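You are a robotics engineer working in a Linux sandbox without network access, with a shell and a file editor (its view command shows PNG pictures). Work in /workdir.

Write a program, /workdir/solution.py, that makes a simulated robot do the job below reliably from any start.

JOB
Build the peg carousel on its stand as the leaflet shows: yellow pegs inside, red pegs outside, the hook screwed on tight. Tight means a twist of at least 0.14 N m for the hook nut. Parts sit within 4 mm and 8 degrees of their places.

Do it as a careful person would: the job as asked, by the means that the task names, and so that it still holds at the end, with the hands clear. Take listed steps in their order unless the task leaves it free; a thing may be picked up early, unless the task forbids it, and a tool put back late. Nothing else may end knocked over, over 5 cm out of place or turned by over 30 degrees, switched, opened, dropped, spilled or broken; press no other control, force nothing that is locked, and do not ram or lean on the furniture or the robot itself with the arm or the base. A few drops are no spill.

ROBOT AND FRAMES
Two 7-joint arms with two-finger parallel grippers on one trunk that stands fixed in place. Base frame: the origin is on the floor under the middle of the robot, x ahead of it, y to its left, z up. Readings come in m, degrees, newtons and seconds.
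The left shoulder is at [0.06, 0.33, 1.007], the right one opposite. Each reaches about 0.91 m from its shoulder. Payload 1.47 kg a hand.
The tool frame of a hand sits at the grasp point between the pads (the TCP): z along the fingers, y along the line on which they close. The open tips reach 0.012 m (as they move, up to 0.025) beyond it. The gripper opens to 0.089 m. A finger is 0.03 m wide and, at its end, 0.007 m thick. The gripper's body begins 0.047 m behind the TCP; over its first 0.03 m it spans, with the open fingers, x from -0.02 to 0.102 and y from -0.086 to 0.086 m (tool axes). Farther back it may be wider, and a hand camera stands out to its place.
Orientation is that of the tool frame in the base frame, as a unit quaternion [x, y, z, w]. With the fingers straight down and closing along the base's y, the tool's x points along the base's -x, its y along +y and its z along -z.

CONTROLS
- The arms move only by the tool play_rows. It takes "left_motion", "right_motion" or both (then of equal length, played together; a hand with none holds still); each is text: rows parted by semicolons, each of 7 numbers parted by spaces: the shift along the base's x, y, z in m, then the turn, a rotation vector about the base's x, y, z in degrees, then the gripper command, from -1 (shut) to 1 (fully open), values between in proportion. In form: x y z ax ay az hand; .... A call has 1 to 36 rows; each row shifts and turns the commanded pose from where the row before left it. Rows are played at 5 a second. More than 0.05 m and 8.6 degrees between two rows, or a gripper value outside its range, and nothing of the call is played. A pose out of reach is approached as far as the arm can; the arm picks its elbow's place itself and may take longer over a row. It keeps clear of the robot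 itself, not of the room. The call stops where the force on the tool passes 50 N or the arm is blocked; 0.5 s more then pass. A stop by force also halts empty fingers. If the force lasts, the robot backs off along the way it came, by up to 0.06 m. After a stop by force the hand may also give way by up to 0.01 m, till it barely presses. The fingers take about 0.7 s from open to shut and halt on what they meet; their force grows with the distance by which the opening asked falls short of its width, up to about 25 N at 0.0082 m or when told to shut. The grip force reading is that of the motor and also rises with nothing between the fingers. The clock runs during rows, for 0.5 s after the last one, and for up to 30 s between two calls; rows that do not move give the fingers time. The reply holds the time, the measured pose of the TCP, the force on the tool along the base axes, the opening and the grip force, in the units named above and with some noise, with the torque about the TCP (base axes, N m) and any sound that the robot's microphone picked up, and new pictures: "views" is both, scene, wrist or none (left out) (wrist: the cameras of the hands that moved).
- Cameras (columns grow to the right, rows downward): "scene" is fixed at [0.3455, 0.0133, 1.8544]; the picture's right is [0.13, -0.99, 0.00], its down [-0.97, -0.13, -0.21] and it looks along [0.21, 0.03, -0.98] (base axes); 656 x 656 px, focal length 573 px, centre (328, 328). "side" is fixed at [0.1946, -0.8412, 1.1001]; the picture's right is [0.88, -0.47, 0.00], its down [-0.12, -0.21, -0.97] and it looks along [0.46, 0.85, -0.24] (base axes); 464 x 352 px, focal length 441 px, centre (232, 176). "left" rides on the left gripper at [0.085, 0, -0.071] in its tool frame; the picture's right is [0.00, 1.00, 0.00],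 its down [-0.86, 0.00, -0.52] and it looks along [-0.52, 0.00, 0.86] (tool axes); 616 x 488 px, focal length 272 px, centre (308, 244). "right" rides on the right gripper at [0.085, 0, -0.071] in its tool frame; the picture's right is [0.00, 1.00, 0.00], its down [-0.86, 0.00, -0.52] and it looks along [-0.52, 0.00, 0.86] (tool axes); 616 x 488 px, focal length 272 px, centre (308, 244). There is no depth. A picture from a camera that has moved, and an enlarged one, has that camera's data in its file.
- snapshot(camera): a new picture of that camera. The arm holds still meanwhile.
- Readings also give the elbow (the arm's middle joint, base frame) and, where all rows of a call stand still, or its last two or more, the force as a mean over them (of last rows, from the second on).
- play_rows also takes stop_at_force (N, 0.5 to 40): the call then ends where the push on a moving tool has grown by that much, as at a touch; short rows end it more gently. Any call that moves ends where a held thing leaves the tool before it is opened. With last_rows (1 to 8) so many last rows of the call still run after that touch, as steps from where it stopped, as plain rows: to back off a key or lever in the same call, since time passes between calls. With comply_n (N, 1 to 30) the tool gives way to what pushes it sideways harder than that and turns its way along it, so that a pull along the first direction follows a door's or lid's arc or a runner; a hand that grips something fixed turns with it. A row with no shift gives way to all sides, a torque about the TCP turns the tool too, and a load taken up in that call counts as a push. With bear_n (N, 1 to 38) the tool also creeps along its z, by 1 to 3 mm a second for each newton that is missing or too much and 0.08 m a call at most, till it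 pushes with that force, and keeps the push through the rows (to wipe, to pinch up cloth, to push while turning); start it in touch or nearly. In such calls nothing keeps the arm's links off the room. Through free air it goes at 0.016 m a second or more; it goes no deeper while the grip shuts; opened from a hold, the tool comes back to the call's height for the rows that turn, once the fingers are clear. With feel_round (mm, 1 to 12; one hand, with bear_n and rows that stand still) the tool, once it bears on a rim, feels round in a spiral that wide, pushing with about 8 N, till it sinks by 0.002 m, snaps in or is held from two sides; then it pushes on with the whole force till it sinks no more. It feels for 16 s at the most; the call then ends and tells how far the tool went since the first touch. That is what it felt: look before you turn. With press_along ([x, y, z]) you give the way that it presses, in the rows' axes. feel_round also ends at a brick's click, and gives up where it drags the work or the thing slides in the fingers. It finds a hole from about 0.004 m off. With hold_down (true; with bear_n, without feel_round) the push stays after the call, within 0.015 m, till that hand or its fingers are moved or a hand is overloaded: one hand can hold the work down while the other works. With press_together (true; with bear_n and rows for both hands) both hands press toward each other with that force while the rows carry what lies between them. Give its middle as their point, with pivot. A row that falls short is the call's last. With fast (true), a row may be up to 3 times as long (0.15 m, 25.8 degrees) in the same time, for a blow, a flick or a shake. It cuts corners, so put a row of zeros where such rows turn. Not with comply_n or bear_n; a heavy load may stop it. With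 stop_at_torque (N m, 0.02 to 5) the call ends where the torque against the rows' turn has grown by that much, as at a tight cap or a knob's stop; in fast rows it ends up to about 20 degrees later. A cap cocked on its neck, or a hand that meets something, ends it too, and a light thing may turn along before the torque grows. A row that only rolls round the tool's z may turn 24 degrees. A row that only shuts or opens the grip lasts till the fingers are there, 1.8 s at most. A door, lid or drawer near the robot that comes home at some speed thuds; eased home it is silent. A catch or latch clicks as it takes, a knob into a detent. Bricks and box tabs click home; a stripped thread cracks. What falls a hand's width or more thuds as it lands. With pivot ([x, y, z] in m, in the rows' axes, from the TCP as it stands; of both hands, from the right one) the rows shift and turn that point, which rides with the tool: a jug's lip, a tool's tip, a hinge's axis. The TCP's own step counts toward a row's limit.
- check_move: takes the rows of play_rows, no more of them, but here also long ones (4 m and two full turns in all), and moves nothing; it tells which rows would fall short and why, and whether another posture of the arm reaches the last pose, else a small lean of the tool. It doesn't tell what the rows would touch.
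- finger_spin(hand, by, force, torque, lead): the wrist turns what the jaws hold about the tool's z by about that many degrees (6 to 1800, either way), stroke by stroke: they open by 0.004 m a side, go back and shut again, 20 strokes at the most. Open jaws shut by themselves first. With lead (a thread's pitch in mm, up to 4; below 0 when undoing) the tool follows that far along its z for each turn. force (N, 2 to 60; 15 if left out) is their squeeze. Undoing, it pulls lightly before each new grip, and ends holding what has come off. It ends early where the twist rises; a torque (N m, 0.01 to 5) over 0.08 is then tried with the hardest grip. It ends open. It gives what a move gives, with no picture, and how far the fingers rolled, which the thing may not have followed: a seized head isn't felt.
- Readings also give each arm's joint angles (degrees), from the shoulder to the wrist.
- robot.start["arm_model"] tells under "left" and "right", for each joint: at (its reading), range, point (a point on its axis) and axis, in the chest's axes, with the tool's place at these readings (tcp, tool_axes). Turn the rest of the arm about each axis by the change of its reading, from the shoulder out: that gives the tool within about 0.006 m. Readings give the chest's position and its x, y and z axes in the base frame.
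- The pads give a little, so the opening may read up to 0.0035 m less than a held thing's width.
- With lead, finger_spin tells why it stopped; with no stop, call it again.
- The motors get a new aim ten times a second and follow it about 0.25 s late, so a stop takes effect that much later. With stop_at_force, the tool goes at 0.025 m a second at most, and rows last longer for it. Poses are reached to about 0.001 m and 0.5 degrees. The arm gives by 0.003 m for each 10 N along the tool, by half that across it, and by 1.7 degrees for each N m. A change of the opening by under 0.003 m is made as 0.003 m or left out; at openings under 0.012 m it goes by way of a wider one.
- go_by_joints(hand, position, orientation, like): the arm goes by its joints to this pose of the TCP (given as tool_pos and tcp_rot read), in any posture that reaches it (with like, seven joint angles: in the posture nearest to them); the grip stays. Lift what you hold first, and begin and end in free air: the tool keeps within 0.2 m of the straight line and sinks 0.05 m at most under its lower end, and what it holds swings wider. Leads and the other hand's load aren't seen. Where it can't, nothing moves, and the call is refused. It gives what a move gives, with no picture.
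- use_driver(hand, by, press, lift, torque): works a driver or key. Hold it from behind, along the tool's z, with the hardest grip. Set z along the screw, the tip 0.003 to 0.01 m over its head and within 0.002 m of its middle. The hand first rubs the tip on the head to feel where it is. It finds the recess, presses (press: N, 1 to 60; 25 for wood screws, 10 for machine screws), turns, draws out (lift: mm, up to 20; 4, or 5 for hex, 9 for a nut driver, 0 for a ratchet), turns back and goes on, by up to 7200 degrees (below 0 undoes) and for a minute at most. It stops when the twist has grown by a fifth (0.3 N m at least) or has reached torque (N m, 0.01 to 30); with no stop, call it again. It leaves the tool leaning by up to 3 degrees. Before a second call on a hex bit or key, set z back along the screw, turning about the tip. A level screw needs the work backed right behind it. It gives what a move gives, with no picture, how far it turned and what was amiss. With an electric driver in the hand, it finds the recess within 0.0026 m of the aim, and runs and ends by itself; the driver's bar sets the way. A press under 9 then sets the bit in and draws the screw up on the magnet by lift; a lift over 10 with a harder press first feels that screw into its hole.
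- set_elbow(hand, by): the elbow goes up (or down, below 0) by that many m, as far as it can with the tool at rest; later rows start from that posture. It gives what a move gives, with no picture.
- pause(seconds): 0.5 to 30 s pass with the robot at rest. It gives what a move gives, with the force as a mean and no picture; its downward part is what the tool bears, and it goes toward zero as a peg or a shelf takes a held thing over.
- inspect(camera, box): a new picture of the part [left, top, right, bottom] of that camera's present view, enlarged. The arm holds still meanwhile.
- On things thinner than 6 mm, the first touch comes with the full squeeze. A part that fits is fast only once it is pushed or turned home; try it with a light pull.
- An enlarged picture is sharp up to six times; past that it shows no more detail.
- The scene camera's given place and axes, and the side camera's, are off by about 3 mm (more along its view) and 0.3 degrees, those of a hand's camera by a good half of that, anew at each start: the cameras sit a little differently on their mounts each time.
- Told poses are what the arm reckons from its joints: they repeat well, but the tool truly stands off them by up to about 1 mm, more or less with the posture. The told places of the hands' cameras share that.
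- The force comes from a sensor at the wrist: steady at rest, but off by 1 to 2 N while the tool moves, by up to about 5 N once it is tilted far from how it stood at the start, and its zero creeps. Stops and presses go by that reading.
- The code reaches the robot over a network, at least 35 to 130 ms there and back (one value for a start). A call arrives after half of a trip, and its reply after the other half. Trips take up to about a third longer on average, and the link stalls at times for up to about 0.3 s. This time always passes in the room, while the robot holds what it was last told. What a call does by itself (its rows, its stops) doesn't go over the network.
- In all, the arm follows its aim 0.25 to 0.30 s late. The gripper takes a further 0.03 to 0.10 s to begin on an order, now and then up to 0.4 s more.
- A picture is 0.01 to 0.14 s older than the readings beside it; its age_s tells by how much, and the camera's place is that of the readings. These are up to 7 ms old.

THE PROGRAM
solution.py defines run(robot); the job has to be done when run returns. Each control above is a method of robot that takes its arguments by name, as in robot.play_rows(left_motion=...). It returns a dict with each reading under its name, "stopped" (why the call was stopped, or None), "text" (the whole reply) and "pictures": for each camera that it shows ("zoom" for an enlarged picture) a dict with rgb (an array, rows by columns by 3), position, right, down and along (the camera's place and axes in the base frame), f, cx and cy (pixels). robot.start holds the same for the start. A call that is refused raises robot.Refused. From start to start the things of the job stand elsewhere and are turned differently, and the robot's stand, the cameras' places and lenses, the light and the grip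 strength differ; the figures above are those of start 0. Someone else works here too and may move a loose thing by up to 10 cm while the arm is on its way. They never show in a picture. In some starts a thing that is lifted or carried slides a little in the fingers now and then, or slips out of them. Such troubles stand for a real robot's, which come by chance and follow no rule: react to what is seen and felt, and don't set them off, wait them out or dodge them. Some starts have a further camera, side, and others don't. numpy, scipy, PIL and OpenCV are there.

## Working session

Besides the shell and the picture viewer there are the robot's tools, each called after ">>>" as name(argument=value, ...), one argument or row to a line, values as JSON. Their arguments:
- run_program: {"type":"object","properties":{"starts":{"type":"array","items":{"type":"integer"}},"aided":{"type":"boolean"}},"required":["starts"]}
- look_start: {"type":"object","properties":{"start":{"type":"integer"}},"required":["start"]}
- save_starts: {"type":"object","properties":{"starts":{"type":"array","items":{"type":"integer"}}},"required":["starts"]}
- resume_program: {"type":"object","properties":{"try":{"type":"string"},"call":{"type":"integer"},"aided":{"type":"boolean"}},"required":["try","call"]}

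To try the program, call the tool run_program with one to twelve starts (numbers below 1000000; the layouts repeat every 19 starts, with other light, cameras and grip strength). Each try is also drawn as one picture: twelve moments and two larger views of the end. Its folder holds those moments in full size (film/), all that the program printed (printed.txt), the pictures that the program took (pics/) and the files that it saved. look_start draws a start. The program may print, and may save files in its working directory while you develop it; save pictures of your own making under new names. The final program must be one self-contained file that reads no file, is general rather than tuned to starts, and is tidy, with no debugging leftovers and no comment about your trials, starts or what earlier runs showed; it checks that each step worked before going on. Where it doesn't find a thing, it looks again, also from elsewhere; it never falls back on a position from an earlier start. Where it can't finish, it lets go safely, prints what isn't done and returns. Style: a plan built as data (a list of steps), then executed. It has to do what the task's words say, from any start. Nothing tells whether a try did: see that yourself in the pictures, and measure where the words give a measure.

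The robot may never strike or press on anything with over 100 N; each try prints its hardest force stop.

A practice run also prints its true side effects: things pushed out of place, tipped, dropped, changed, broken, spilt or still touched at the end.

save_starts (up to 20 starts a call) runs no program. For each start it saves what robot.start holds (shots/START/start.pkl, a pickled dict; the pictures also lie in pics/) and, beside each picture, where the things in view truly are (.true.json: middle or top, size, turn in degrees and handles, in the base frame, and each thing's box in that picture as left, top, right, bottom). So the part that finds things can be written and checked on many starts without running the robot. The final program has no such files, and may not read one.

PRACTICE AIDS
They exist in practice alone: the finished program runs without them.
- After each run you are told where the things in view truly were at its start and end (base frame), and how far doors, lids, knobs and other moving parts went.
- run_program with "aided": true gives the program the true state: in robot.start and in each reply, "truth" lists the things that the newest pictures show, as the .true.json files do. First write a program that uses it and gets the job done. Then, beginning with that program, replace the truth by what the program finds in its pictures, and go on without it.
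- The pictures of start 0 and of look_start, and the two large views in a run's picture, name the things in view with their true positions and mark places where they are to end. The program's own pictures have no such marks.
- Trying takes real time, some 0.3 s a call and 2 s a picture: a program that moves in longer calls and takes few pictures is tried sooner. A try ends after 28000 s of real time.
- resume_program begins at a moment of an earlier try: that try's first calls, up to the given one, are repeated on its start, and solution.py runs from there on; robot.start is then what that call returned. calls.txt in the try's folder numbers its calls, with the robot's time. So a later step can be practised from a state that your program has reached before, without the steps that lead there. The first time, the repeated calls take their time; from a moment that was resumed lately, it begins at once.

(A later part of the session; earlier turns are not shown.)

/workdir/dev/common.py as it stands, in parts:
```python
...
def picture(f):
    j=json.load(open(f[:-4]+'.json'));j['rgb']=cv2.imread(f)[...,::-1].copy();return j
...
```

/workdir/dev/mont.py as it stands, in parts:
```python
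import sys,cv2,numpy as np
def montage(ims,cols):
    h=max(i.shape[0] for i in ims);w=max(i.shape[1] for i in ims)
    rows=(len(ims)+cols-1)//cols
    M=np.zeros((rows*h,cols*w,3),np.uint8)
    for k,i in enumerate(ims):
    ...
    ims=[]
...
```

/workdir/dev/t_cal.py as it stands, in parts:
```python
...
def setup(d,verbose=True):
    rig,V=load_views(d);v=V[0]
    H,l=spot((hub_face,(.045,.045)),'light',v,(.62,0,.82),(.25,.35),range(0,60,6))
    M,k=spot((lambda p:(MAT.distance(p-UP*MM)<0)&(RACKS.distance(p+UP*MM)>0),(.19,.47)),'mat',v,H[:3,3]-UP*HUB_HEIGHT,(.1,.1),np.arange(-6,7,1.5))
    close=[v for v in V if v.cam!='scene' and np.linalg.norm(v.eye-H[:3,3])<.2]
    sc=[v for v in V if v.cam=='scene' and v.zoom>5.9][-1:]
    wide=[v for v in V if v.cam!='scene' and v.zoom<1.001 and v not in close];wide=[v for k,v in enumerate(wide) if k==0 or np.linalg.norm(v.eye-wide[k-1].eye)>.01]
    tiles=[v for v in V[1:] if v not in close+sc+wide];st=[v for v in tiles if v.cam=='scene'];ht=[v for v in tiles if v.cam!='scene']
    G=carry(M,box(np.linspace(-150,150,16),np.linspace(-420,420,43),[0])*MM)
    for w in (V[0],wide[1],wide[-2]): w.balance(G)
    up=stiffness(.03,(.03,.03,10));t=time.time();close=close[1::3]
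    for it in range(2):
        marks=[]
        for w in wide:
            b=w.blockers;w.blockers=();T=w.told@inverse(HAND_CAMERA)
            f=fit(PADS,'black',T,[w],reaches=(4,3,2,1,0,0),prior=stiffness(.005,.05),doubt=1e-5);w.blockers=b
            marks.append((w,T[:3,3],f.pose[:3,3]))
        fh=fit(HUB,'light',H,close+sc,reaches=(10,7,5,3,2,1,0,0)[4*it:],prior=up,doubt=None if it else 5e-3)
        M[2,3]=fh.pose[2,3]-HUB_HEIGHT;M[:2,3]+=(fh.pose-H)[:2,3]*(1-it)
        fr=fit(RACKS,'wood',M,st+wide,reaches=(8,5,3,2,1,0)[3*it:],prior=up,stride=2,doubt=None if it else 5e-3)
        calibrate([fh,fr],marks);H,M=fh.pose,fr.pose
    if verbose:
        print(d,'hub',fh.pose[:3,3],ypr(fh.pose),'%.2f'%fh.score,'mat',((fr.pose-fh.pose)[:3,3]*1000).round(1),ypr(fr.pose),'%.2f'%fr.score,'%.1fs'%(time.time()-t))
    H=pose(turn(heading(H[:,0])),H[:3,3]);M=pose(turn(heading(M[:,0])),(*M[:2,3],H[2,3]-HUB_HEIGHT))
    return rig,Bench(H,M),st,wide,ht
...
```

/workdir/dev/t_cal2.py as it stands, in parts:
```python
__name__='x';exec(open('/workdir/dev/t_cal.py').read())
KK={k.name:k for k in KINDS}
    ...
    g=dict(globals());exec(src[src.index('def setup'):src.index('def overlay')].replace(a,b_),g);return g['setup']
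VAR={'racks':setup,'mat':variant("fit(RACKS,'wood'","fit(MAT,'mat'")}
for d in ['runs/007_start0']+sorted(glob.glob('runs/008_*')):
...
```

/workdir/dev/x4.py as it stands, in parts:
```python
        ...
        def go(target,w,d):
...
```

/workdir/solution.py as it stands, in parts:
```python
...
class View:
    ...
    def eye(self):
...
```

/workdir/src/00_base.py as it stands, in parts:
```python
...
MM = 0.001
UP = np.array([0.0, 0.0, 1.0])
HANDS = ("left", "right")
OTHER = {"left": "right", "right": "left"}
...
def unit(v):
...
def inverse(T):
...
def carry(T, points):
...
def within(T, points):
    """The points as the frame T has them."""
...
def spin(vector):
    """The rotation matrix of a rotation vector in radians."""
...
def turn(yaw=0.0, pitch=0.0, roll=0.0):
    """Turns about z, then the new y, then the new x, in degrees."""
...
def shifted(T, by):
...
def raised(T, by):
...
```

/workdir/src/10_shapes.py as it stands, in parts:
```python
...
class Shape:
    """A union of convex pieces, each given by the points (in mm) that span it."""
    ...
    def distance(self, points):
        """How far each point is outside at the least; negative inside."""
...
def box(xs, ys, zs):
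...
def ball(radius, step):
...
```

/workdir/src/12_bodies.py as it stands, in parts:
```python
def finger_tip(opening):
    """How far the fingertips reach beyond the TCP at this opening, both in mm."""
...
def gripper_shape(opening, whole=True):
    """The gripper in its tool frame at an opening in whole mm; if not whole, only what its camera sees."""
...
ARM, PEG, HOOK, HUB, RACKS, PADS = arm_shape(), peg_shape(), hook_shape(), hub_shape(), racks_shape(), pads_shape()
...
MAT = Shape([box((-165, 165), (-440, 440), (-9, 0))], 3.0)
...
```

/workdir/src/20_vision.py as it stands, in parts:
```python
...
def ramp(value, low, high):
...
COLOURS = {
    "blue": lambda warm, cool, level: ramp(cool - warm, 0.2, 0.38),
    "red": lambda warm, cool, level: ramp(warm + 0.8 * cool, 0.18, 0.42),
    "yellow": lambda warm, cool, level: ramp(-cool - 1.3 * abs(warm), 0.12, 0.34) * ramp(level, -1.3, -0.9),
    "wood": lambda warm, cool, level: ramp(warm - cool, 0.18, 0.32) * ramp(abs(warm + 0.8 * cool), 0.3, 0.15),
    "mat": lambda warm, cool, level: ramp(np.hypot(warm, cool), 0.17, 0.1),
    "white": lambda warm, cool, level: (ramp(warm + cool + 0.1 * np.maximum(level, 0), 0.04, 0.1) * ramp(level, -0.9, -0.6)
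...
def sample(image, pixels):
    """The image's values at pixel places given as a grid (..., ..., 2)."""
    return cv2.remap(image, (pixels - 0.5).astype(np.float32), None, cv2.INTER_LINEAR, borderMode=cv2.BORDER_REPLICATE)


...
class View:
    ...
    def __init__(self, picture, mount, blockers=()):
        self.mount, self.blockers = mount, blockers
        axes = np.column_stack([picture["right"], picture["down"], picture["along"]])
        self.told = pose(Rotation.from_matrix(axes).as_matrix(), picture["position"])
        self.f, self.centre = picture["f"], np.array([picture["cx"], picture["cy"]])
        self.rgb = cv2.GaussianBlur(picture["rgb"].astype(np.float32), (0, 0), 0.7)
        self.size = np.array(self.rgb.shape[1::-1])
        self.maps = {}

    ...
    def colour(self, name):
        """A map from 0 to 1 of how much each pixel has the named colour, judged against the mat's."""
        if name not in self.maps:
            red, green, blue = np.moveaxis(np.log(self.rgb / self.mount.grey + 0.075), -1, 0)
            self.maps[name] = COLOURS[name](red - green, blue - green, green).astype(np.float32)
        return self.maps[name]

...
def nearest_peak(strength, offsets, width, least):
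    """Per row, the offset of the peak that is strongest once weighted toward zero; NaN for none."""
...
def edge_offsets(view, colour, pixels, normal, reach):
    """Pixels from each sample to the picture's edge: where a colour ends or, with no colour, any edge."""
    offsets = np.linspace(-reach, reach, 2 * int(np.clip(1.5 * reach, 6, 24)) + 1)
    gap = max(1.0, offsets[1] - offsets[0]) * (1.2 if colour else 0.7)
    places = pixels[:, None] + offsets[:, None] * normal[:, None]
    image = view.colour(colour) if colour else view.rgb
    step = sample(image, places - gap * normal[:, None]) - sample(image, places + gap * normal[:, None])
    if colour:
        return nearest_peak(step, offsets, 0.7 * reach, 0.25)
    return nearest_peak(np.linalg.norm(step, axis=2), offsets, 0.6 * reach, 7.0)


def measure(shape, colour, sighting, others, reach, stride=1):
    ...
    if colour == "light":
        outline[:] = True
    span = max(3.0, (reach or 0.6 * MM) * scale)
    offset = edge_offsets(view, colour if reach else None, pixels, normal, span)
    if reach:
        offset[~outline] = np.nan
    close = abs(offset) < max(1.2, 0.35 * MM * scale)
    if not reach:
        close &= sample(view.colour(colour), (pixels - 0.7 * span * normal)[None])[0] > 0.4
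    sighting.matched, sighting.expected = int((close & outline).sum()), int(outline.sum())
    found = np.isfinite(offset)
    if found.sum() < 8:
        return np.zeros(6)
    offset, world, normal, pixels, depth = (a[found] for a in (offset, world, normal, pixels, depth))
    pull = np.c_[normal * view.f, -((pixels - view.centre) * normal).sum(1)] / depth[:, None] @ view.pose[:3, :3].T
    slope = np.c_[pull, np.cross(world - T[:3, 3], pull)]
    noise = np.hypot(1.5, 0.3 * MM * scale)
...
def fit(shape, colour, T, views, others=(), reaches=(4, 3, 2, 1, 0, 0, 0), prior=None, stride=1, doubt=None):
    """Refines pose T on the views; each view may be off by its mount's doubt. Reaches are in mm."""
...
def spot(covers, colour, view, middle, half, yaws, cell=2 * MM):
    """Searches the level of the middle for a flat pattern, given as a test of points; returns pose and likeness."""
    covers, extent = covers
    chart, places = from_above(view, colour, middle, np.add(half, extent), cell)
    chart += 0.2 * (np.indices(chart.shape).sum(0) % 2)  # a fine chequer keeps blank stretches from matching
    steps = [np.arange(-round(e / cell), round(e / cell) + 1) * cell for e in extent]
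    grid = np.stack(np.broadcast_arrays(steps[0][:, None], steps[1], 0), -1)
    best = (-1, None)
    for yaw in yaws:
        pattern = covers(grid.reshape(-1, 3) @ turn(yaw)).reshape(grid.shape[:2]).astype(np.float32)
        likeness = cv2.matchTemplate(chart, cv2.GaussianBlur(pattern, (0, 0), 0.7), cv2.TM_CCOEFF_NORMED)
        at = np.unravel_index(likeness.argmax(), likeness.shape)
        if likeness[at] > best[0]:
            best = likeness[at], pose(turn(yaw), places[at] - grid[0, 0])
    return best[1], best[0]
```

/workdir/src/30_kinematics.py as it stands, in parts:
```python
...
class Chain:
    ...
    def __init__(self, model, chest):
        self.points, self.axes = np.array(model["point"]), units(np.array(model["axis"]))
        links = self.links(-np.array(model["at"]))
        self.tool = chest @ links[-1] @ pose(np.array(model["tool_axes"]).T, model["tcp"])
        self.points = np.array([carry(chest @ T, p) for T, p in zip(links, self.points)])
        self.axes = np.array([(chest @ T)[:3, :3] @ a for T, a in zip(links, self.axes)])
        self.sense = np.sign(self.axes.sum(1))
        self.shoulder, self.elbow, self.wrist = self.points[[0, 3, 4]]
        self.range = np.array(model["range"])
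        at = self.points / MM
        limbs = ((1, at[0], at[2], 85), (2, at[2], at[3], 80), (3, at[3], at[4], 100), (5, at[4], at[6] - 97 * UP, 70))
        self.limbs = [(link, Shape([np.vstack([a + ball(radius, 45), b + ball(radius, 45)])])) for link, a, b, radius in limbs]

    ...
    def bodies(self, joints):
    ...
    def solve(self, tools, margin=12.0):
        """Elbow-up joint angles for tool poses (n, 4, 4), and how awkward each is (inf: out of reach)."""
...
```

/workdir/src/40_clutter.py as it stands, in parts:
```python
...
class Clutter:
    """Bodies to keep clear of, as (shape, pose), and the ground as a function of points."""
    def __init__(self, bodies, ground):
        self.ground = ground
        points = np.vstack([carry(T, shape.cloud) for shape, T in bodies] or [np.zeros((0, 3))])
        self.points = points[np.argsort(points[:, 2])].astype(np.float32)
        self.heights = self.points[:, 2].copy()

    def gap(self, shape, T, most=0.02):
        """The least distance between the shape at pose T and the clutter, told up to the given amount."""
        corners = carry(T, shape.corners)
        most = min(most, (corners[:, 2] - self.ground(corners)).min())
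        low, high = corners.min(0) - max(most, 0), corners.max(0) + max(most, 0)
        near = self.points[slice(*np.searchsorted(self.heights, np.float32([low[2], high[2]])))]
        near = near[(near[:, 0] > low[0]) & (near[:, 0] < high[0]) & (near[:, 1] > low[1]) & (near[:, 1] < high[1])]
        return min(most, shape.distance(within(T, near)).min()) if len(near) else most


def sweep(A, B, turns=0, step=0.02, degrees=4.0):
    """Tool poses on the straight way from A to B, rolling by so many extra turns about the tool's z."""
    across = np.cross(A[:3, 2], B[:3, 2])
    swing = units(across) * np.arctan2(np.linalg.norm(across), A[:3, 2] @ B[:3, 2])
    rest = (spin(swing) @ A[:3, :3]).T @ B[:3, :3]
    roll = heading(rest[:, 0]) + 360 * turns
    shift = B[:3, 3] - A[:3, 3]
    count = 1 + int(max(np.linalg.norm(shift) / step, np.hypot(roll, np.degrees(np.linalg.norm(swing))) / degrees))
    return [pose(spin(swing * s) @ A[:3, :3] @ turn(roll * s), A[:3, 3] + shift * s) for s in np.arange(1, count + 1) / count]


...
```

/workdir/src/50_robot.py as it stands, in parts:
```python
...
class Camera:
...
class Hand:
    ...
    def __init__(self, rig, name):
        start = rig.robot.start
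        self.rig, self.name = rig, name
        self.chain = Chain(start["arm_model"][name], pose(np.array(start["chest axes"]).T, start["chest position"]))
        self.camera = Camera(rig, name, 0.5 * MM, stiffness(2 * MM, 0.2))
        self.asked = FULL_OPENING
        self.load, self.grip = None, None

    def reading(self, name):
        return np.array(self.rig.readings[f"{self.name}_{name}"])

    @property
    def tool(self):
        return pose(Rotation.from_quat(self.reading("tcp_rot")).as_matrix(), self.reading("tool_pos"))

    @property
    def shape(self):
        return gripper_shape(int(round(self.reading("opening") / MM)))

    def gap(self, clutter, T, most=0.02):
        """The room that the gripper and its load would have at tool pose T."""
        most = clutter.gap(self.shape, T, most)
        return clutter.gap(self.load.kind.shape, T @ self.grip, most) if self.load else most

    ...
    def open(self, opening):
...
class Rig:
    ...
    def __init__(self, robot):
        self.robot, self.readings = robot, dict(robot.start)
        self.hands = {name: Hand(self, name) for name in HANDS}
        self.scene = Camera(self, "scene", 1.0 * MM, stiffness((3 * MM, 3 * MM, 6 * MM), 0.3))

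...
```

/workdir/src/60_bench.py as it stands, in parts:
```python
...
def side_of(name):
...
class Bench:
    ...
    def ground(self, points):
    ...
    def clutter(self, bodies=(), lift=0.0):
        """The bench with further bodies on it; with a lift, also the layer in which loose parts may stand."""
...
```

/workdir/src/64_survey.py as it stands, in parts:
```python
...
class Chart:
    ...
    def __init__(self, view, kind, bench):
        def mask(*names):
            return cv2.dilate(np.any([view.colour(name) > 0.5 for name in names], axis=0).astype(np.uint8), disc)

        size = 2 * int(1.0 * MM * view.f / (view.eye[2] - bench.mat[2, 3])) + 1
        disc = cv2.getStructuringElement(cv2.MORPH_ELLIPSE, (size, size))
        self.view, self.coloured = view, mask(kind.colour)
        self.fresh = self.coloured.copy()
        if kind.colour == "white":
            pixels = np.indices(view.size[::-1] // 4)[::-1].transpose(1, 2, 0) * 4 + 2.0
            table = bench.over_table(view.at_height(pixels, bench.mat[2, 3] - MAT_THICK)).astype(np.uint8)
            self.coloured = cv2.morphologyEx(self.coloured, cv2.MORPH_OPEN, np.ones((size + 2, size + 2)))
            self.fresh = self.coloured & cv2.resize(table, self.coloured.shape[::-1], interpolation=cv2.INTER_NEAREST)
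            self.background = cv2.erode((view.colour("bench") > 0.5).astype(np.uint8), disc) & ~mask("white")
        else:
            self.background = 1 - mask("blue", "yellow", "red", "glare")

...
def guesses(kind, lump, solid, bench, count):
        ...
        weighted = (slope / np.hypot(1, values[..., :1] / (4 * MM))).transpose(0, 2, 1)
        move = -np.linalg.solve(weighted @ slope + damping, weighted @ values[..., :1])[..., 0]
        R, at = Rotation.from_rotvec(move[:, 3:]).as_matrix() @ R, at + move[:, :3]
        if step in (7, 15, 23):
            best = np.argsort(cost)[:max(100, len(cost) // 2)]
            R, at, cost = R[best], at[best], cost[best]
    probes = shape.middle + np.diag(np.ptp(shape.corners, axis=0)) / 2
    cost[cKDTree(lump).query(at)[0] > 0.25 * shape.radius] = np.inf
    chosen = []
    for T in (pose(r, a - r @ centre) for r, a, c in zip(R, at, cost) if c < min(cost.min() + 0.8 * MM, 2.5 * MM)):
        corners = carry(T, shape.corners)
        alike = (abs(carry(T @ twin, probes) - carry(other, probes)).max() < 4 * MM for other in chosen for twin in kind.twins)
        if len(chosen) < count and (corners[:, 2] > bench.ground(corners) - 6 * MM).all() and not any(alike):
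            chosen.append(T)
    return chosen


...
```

```bash
cd /workdir && python - <<'EOF'
p='src/20_vision.py';s=open(p).read()
s=s.replace('''    return cv2.remap(image, (pixels - 0.5).astype(np.float32), None, cv2.INTER_LINEAR, borderMode=cv2.BORDER_REPLICATE)''',
'''    places = (pixels - 0.5).astype(np.float32)
    return cv2.remap(image, places, None, cv2.INTER_LINEAR, borderMode=cv2.BORDER_REPLICATE).astype(np.float32)''')
s=s.replace('cv2.GaussianBlur(picture["rgb"].astype(np.float32), (0, 0), 0.7)','cv2.GaussianBlur(picture["rgb"].astype(np.uint8), (0, 0), 0.7)')
s=s.replace('A map from 0 to 1 of','A map from 0 to 255 of').replace('self.maps[name] = COLOURS[name](red - green, blue - green, green).astype(np.float32)','self.maps[name] = (255 * COLOURS[name](red - green, blue - green, green)).astype(np.uint8)')
s=s.replace('nearest_peak(step, offsets, 0.7 * reach, 0.25)','nearest_peak(step, offsets, 0.7 * reach, 64)').replace('[None])[0] > 0.4','[None])[0] > 100').replace('chart += 0.2 *','chart += 50 *')
s=s.replace('''    "wood": lambda warm, cool, level: ramp(warm - cool, 0.18, 0.32) * ramp(abs(warm + 0.8 * cool), 0.3, 0.15),
''','')
open(p,'w').write(s)
p='src/64_survey.py';s=open(p).read()
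s=s.replace('view.colour(name) > 0.5','view.colour(name) > 127').replace('view.colour("bench") > 0.5','view.colour("bench") > 127')
open(p,'w').write(s)
p='dev/t_cal.py';s=open(p).read()
s=s.replace("fit(RACKS,'wood'","fit(MAT,'mat'")
open(p,'w').write(s)
p='src/50_robot.py';s=open(p).read()
s=s.replace('Camera(self, "scene", 1.0 * MM,','Camera(self, "scene", 1.5 * MM,').replace('Camera(rig, name, 0.5 * MM,','Camera(rig, name, 0.7 * MM,')
open(p,'w').write(s)
p='src/40_clutter.py';s=open(p).read()
old=s[s.index('    def gap('):s.index('def sweep(')]
new='''    def headroom(self, shape, T):
        """How far the shape at pose T is above the ground."""
        corners = carry(T, shape.corners)
        return (corners[:, 2] - self.ground(corners)).min()

    def spacing(self, shape, T, most):
        """The least distance between the shape at pose T and the bodies, told up to the given amount."""
        corners = carry(T, shape.corners)
        low, high = corners.min(0) - max(most, 0), corners.max(0) + max(most, 0)
        near = self.points[slice(*np.searchsorted(self.heights, np.float32([low[2], high[2]])))]
        near = near[(near[:, 0] > low[0]) & (near[:, 0] < high[0]) & (near[:, 1] > low[1]) & (near[:, 1] < high[1])]
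        return min(most, shape.distance(within(T, near)).min()) if len(near) else most

    def gap(self, shape, T, most=0.02):
        return self.spacing(shape, T, min(most, self.headroom(shape, T)))


'''
s=s.replace(old,new);open(p,'w').write(s)
EOF
python dev/t_cal.py tiles 2>&1 | grep -v hub; cat shots/0/pics/000_scene.true.json | head -c 1500; ls shots/0/pics
```

```text
   21.0s hook [77] arm [89, 91, 94, 95, 95, 97] yellow peg [86, 89, 89, 90, 93, 93] red peg [49, 92, 92, 95, 97, 97]
   27.6s hook [88] arm [71, 92, 92, 93, 93, 97] yellow peg [88, 91, 92, 93, 96, 97] red peg [92, 93, 94, 95, 95, 98]
   24.5s hook [82] arm [83, 88, 92, 92, 95, 97] yellow peg [86, 91, 94, 94, 96] red peg [88, 92, 93, 96, 96, 96]
   23.0s hook [65] arm [83, 84, 88, 91, 95, 96] yellow peg [93, 94, 96, 96, 97, 98] red peg [87, 92, 93, 93, 94, 97]
   25.2s hook [70] arm [75, 86, 89, 90, 90, 93] yellow peg [88, 90, 92, 92, 92, 93] red peg [93, 95, 96, 97, 97, 98]
   23.0s hook [78] arm [92, 93, 94, 95, 97, 98] yellow peg [82, 95, 95, 95, 96, 96] red peg [94, 97, 97, 98, 98, 99]
   25.9s hook [73] arm [71, 87, 91, 93, 93, 93] yellow peg [81, 81, 82, 88, 89, 93] red peg [71, 78, 88, 88, 92, 92]
{"time_s": 0.0, "things": [{"name": "carousel arm", "centre": [0.788, 0.211, 0.756], "size": [0.119, 0.019, 0.032], "yaw": 65.0, "tilt": 11, "foot_top_z": [0.729, 0.783], "box": [233, 197, 287, 233]}, {"name": "hanging peg", "centre": [0.485, -0.372, 0.77], "size": [0.02, 0.016, 0.061], "yaw": -31.0, "tilt": 0, "foot_top_z": [0.74, 0.801], "box": [535, 393, 555, 406]}, {"name": "hanging peg", "centre": [0.663, -0.309, 0.779], "size": [0.02, 0.016, 0.061], "yaw": 42.0, "tilt": 0, "foot_top_z": [0.749, 0.81], "box": [509, 294, 528, 311]}, {"name": "carousel arm", "centre": [0.531, 0.239, 0.754], "size":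 [0.119, 0.019, 0.032], "yaw": 161.0, "tilt": 14, "foot_top_z": [0.724, 0.784], "box": [229, 309, 243, 338]}, {"name": "hanging peg", "centre": [0.718, -0.161, 0.779], "size": [0.02, 0.016, 0.061], "yaw": -52.0, "tilt": 0, "foot_top_z": [0.749, 0.81], "box": [437, 257, 452, 275]}, {"name": "hanging peg", "centre": [0.737, -0.261, 0.779], "size": [0.02, 0.016, 0.061], "yaw": 159.0, "tilt": 0, "foot_top_z": [0.749, 0.81], "box": [488, 254, 504, 272]}, {"name": "carousel arm", "centre": [0.712, 0.311, 0.771], "size": [0.119, 0.019, 0.032], "yaw": 6.0, "tilt": 0, "foot_top_z": [0.755, 0.787], "box": [197, 211, 211, 273]}, {"name": "hanging peg", "centre": [0.62, -0.43, 0.779], "size": [0.02, 0.016, 0.061], "yaw": -54.0, "tilt": 0, "foot_top_z": [0.749, 0.81], "box": [570, 325, 592, 340]}, {"name": "hanging peg", "centre": [0.523, -0.034, 0.779], "size": [0.02, 0.016, 0.061], "yaw": 4000_left.json
000_left.png
000_left.true.json
000_right.json
000_right.png
000_right.true.json
000_scene.json
000_scene.png
000_scene.true.json
000_side.json
000_side.png
000_side.true.json
```

```bash
cd /workdir && cat > src/62_kinds.py <<'EOF'


# ---------------------------------------------------------------- the parts and how to grip them

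@dataclass(eq=False)
class Grip:
    """A part's pose in the tool frame; grips of one family differ only in where the pads sit."""
    pose: np.ndarray
    width: int
    cost: float
    family: tuple


@lru_cache(None)
def grips_on(shape, bites):
    """All grips on bites given as (centre, closing axis, width, cost), with the cost of a small contact added."""
    pad = box(np.arange(-14.25, 15, 1.5), [0], np.arange(-0.75, -38, -1.5)) * MM
    grips = []
    for (centre, axis, width, cost), flip, pitch in itertools.product(bites, (1, -1), range(0, 360, 15)):
        y = flip * np.array(axis, float)
        z = spin(y * np.radians(pitch)) @ (-UP if abs(y[2]) < 0.5 else np.array([1.0, 0, 0]))
        R, tip = np.column_stack([np.cross(y, z), y, z]), finger_tip(width)
        for side, reach in itertools.product((0, -9, 9), (1.5, 4.5, 9, 18)):
            tool = pose(R, (centre - R @ (side, 0, tip - reach)) * MM)
            faces = [carry(tool, pad + np.array([0, sign * (width / 2 - 0.7), tip]) * MM) for sign in (1, -1)]
            patch = pad[np.maximum(*map(shape.distance, faces)) < 0][:, ::2] / MM
            if len(patch) > 12 and gripper_shape(width + 2).distance(within(tool, shape.cloud)).min() > 0.3 * MM:
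                narrow, long = np.sqrt(np.linalg.eigvalsh(np.cov(patch.T)).clip(0))
                poor = 2 * ramp(narrow, 3, 1) + 1.5 * ramp(long, 5, 2) + ramp(len(patch), 70, 12) + abs(side) / 60
                grips.append(Grip(inverse(tool), width, cost + poor, (centre, axis, flip, pitch)))
    return grips


@dataclass(eq=False)
class Kind:
    """Entry is how far a part goes into its seat, slack how far above it the fingers may let go."""
    name: str
    shape: Shape
    colour: str
    count: int = 1
    bites: tuple = ()
    entry: float = 0.0
    slack: float = 0.0
    twins: tuple = (np.eye(4),)

    @property
    def grips(self):
        return grips_on(self.shape, self.bites)


@dataclass(eq=False)
class Part:
    kind: Kind
    pose: np.ndarray
    score: float = 1.0

    @property
    def body(self):
        return self.kind.shape, self.pose

    @property
    def middle(self):
        return carry(self.pose, self.kind.shape.middle)

    @property
    def corners(self):
        return carry(self.pose, self.kind.shape.corners)


@dataclass(eq=False)
class Seat:
    """The place of a part on its host, which is the seat of another part."""
    kind: Kind
    host: "Seat"
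    offset: np.ndarray
    part: Part = None

    @property
    def pose(self):
        return (self.host.part.pose if self.host.part else self.host.pose) @ self.offset


X, Y, Z = (1, 0, 0), (0, 1, 0), (0, 0, 1)
ARM_BITES = (((12, 0, 6), Y, 12, 0.0), ((25, 0, 6), Y, 12, 0.1), ((54, 0, 6), Y, 19, 0.4), ((100, 0, 6), Y, 19, 0.8),
             ((25, 0, 6), Z, 12, 0.3), ((54, 0, 6), Z, 12, 0.3), ((77, 0, 6), Z, 12, 0.3), ((100, 0, 6), Z, 12, 0.6),
             ((0, 0, -8), X, 12, 1.0))
PEG_BITES = (((0, 0, 5.5), Y, 16, 0.0), ((0, 0, 5.5), X, 20, 0.2), ((0, 0, -20), Y, 9, 0.3), ((0, 0, -36), Y, 9, 0.3),
             ((0, 0, -42), X, 10, 0.3))
HOOK_BITES = (((0, 0, 56.5), Y, 7, 0.0),
              *(((0, 0, 6), tuple(turn(a)[:, 0]), 54, 0.6) for a in range(0, 180, 20)),
              *((tuple(turn(a) @ (21, 0, 6)), Z, 12, 0.0) for a in range(0, 360, 45)))
HALF_TURNS = (np.eye(4), pose(turn(180)))
HUBS = Kind("hub", HUB, "light")
ARMS = Kind("arm", ARM, "blue", 6, ARM_BITES, 0.020, 0.003)
HOOKS = Kind("hook", HOOK, "white", 1, HOOK_BITES, 0.011, 0.003, tuple(pose(turn(a)) for a in range(0, 360, 45)))
YELLOW_PEGS = Kind("yellow peg", PEG, "yellow", 6, PEG_BITES, 0.050, 0.004, HALF_TURNS)
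RED_PEGS = Kind("red peg", PEG, "red", 6, PEG_BITES, 0.050, 0.004, HALF_TURNS)
KINDS = (ARMS, YELLOW_PEGS, RED_PEGS, HOOKS)
EOF
sed -i 's/for other in chosen for twin in kind.twins)/for other in chosen for twin in twins)/; s/^    chosen = \[\]$/    chosen, twins = [], HALF_TURNS[:1 + (shape is PEG)]/' src/64_survey.py
cat > src/66_planner.py <<'EOF'


# ---------------------------------------------------------------- planning a part's way

HOVER = 0.075


@dataclass(eq=False)
class Hold:
    """A hand on a part at a station: the fingers come or go along back, opened to so many mm."""
    station: "Station"
    grip: Grip
    opening: int
    back: np.ndarray
    cost: float

    @property
    def hand(self):
        return self.station.hand


class Station:
    """The ways in which one hand can hold a part where it lies or is to go; target is that part or seat."""

    def __init__(self, hand, target, at, clutter, extra=0.0):
        self.hand, self.target, self.pose, self.clutter = hand, target, at, clutter
        self.grips, self.holds = target.kind.grips, {}
        self.tools = at @ np.linalg.inv([grip.pose for grip in self.grips])
        leans = np.degrees(np.arccos(-self.tools[:, 2, 2].clip(-1, 1)))
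        self.rough = np.where(leans < 70, extra + (leans / 40) ** 2 + [grip.cost for grip in self.grips], np.inf)
        if isinstance(target, Seat):
            self.rough += [seating_cost(target.kind, grip) for grip in self.grips]
        possible = np.isfinite(self.rough)
        self.rough[possible] += hand.chain.solve(self.tools[possible])[1]

    @cached_property
    def with_part(self):
        return self.clutter.plus((self.target.kind.shape, self.pose))

    def hold(self, index):
        """The hold with this grip, or None if the fingers have no room."""
        if index not in self.holds:
            self.holds[index] = self.find_hold(self.grips[index], self.tools[index], self.rough[index])
        return self.holds[index]

    def find_hold(self, grip, tool, cost):
        shut = gripper_shape(grip.width)
        headroom = self.clutter.headroom(shut, tool)
        if headroom < 1.2 * MM or self.clutter.spacing(shut, tool, 2 * MM) < 1.2 * MM:
            return None
        widest = self.with_part.spacing(gripper_shape(grip.width + 14), tool, 7 * MM)
        opening = grip.width + int(np.clip(7.5 + widest / MM, 4, 14))
        shape = gripper_shape(opening)
        upward = unit(UP - tool[:3, 1] * tool[2, 1])
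        ways = [(min(self.with_part.spacing(shape, shifted(tool, back * d), 7 * MM) + bonus
                     for d, bonus in ((0, 0), (0.012, 0), (0.027, 0), (0.05, 0), (HOVER, 0))), back)
                for back in (upward, -tool[:3, 2])[:1 + (upward @ tool[:3, 2] > -0.99)]]
        room, back = max(ways, key=lambda option: option[0] + option[1][2] * MM)
        room = min(room, *(self.clutter.spacing(shut, raised(tool, d), 7 * MM) for d in (0.015, 0.04, HOVER)))
        hovers = np.array([shifted(tool, back * HOVER), raised(tool, HOVER)])
        if room < 1.0 * MM or not np.isfinite(self.hand.chain.solve(hovers, margin=5)[1]).all():
            return None
        cost += 4 * ramp(room, 6 * MM, 0) ** 2 + 0.5 * ramp(headroom, 3 * MM, 1 * MM)
        return Hold(self, grip, opening, back, cost)

    def ranked(self):
        return np.argsort(self.rough)[:np.isfinite(self.rough).sum()]


def seating_cost(kind, grip):
    """What speaks against pushing a part into its seat with this grip."""
    (x, _, z), axis, _, pitch = grip.family
    if kind is HOOKS:
        return 0 if axis == Y and z > 50 and pitch == 0 else np.inf
    if kind is ARMS:
        return x / 25 if axis == Y else np.inf
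    return 0 if z > 0 else np.inf


def best_holds(stations, count):
    """The best holds at these stations, one of each family at the most."""
    options = sorted(((s.rough[k], n, k) for n, s in enumerate(stations) for k in s.ranked()))
    best = {}
    for rough, number, index in options:
        station = stations[number]
        family = number, station.grips[index].family
        if family in best and best[family].cost <= rough:
            continue
        if len(best) >= count and sorted(hold.cost for hold in best.values())[count - 1] <= rough:
            break
        hold = station.hold(index)
        if hold and (family not in best or hold.cost < best[family].cost):
            best[family] = hold
    return sorted(best.values(), key=lambda hold: hold.cost)[:count]


@dataclass(eq=False)
class Pass:
    """A part goes, at this pose, to the taker's grip."""
    pose: np.ndarray
    taker: Hand
    grip: Grip
    cost: float


@dataclass(eq=False)
class Transfer:
    pick: Hold
    place: Hold
    passes: tuple = ()

    @property
    def cost(self):
        return self.pick.cost + self.place.cost + sum(step.cost for step in self.passes)


def direct_transfer(picks, places):
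    """The best way with one grip from any of the picks to any of the places."""
    pairs = [(pick, place) for pick in picks for place in places if pick.hand is place.hand]
    rough = np.array([pick.rough + place.rough for pick, place in pairs])
    best = None
    for flat in np.argsort(rough, axis=None)[:np.isfinite(rough).sum()]:
        pair, index = divmod(flat, rough.shape[1])
        if best and best.cost <= rough[pair, index]:
            break
        first = pairs[pair][0].hold(index)
        last = first and pairs[pair][1].hold(index)
        if last and (not best or first.cost + last.cost < best.cost):
            best = Transfer(first, last)
    return best


PASS_PLAY = 12


@lru_cache(None)
def passing_room(shape, given, taken):
    """The least room between two grippers, and between them and the part, while it changes hands."""
    if given.pose[2, :3] @ taken.pose[2, :3] > 0.3:
        return 0.0
    room = 0.01
    for still, moving in ((given, taken), (taken, given)):
        other = carry(moving.pose @ inverse(still.pose), gripper_shape(still.width).cloud)
        other = other[np.linalg.norm(other, axis=1) < 0.25]
        opened = gripper_shape(moving.width + PASS_PLAY)
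        for back in (0, 0.02, 0.045, HOVER):
            room = min(room, opened.distance(other + UP * back).min(),
                       2 * opened.distance(carry(moving.pose, shape.cloud) + UP * back).min())
            if room < 4 * MM:
                return room
    return room


def meeting(kind, giver, given, taker, taken, clutter, spots):
    """The best pass between two hands with these grips, if there is one."""
    room = passing_room(kind.shape, given, taken)
    if room < 4 * MM:
        return None
    a, b = given.pose[2, :3], taken.pose[2, :3]
    across = unit(a - b) * side_of(taker.name)
    down = unit(a + b + 1e-3 * (given.pose[0, :3] - across * (across @ given.pose[0, :3])))
    frame = np.column_stack([np.cross(down, across), across, -down])
    turns = [turn(yaw, 0, roll) @ turn(0, pitch) @ frame.T for yaw, roll, pitch in
             itertools.product((0, -25, 25), (0, -20, 20), (0, -20, -45, 20))]
    poses = np.array([pose(R, spot - R @ kind.shape.middle) for R in turns for spot in spots])
    cost, postures = 0, []
    for hand, grip in ((giver, given), (taker, taken)):
        tools = poses @ inverse(grip.pose)
        joints, awkward = hand.chain.solve(tools)
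        cost = cost + awkward + hand.chain.solve(tools @ pose(None, -UP * HOVER), margin=8)[1] + ramp(tools[:, 2, 2], -0.5, 0.3)
        postures.append((hand, grip, tools, joints))
    cost = cost / 2 + 4 * (poses[:, 2, 3] - poses[:, 2, 3].min())
    for k in np.argsort(cost)[:min(12, np.isfinite(cost).sum())]:
        shapes = [(gripper_shape(grip.width + PASS_PLAY), tools[k]) for _, grip, tools, _ in postures]
        left, right = (hand.chain.bodies(joints[k])[2:] for hand, _, _, joints in postures)
        if (all(clutter.gap(*body) >= 0.015 for body in shapes + [(kind.shape, poses[k])])
                and all(Clutter(left, clutter.ground).spacing(*limb, 0.02) >= 0.02 for limb in right)):
            return Pass(poses[k], taker, taken, 3 + cost[k] + 2 * ramp(room, 10 * MM, 4 * MM))
    return None


def passed_transfer(picks, places, clutter, spots):
    """The best way from any of the picks to any of the places by one pass between the hands, or else by two."""
    kind = picks[0].target.kind
    firsts, lasts = ([hold for name in HANDS for hold in best_holds([s for s in stations if s.hand.name == name], 24)]
                     for stations in (picks, places))
    pairs, best = sorted(itertools.product(firsts, lasts), key=lambda pair: pair[0].cost + pair[1].cost), None
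    meet = lru_cache(None)(lambda *holds: meeting(kind, *holds, clutter, spots))
    for first, last in pairs:
        if best and best.cost <= first.cost + last.cost + 3.5:
            break
        step = first.hand is not last.hand and meet(first.hand, first.grip, last.hand, last.grip)
        if step and (not best or first.cost + last.cost + step.cost < best.cost):
            best = Transfer(first, last, (step,))
    between = {grip.family: grip for grip in sorted(kind.grips, key=lambda grip: -grip.cost) if grip.family[3] % 45 == 0}
    between = sorted(between.values(), key=lambda grip: grip.cost)
    for first, last in [pair for pair in pairs if pair[0].hand is pair[1].hand][:20]:
        hand, other = first.hand, first.hand.other
        for grip in between:
            if best and best.cost <= first.cost + last.cost + grip.cost + 8:
                break
            there = passing_room(kind.shape, grip, last.grip) >= 4 * MM and meet(hand, first.grip, other, grip)
            back = there and meet(other, grip, hand, last.grip)
            if back and (not best or first.cost + last.cost + there.cost + back.cost < best.cost):
                best = Transfer(first, last, (there, back))
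                break
    return best
EOF
python - <<'EOF'
p='/workdir/src/40_clutter.py';s=open(p).read()
s=s.replace('''        self.ground = ground
''','''        self.bodies, self.ground = list(bodies), ground
''').replace('''    def headroom(''','''    def plus(self, *bodies):
        return Clutter(self.bodies + list(bodies), self.ground)

    def headroom(''')
open(p,'w').write(s)
p='/workdir/src/30_kinematics.py';s=open(p).read()
s=s.replace('''        self.limbs = [(link, Shape([np.vstack([a + ball(radius, 45), b + ball(radius, 45)])])) for link, a, b, radius in limbs]''',
'''        self.limbs = [(link, Shape([np.vstack([a + ball(radius, 45), b + ball(radius, 45)])], 12)) for link, a, b, radius in limbs]''')
open(p,'w').write(s)
p='/workdir/src/50_robot.py';s=open(p).read()
s=s.replace('''    def reading(self, name):''','''    @property
    def other(self):
        return self.rig.hands[OTHER[self.name]]

    def reading(self, name):''')
open(p,'w').write(s)
EOF
cat > dev/t_plan.py <<'EOF'
exec(open('/workdir/dev/common.py').read())
KK={k.name:k for k in KINDS}
for k in KINDS:
    t=time.time();print(k.name,len(k.grips),'%.1fs'%(time.time()-t))
for k in (ARMS,RED_PEGS,HOOKS):
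    best={}
    for g in k.grips: best[g.family[:2]]=min(best.get(g.family[:2],9),g.cost)
    print({str(np.round(a[0]))+str(np.round(a[1],1)):round(float(c),2) for a,c in best.items()})
EOF
python dev/t_plan.py
```

```text
arm 3457 1.3s
yellow peg 2246 0.7s
red peg 2246 0.0s
hook 6072 6.7s
{'[12  0  6][0 1 0]': 0.0, '[25  0  6][0 1 0]': 0.1, '[54  0  6][0 1 0]': 0.4, '[100   0   6][0 1 0]': 0.8, '[25  0  6][0 0 1]': 0.3, '[54  0  6][0 0 1]': 0.3, '[77  0  6][0 0 1]': 0.3, '[100   0   6][0 0 1]': 0.6, '[ 0  0 -8][1 0 0]': 1.75}
{'[0. 0. 6.][0 1 0]': 0.09, '[0. 0. 6.][1 0 0]': 0.87, '[  0   0 -20][0 1 0]': 0.3, '[  0   0 -36][0 1 0]': 0.3, '[  0   0 -42][1 0 0]': 0.66}
{'[ 0.  0. 56.][0 1 0]': 0.0, '[0 0 6][1. 0. 0.]': 1.7, '[0 0 6][0.9 0.3 0. ]': 1.7, '[0 0 6][0.8 0.6 0. ]': 1.7, '[0 0 6][0.5 0.9 0. ]': 1.7, '[0 0 6][0.2 1.  0. ]': 1.7, '[0 0 6][-0.2  1.   0. ]': 1.7, '[0 0 6][-0.5  0.9  0. ]': 1.7, '[0 0 6][-0.8  0.6  0. ]': 1.7, '[0 0 6][-0.9  0.3  0. ]': 1.7, '[21.  0.  6.][0 0 1]': 0.0, '[15. 15.  6.][0 0 1]': 0.0, '[ 0. 21.  6.][0 0 1]': 0.0, '[-15.  15.   6.][0 0 1]': 0.0, '[-21.   0.   6.][0 0 1]': 0.0, '[-15. -15.   6.][0 0 1]': 0.0, '[ -0. -21.   6.][0 0 1]': 0.0, '[ 15. -15.   6.][0 0 1]': 0.0}
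```

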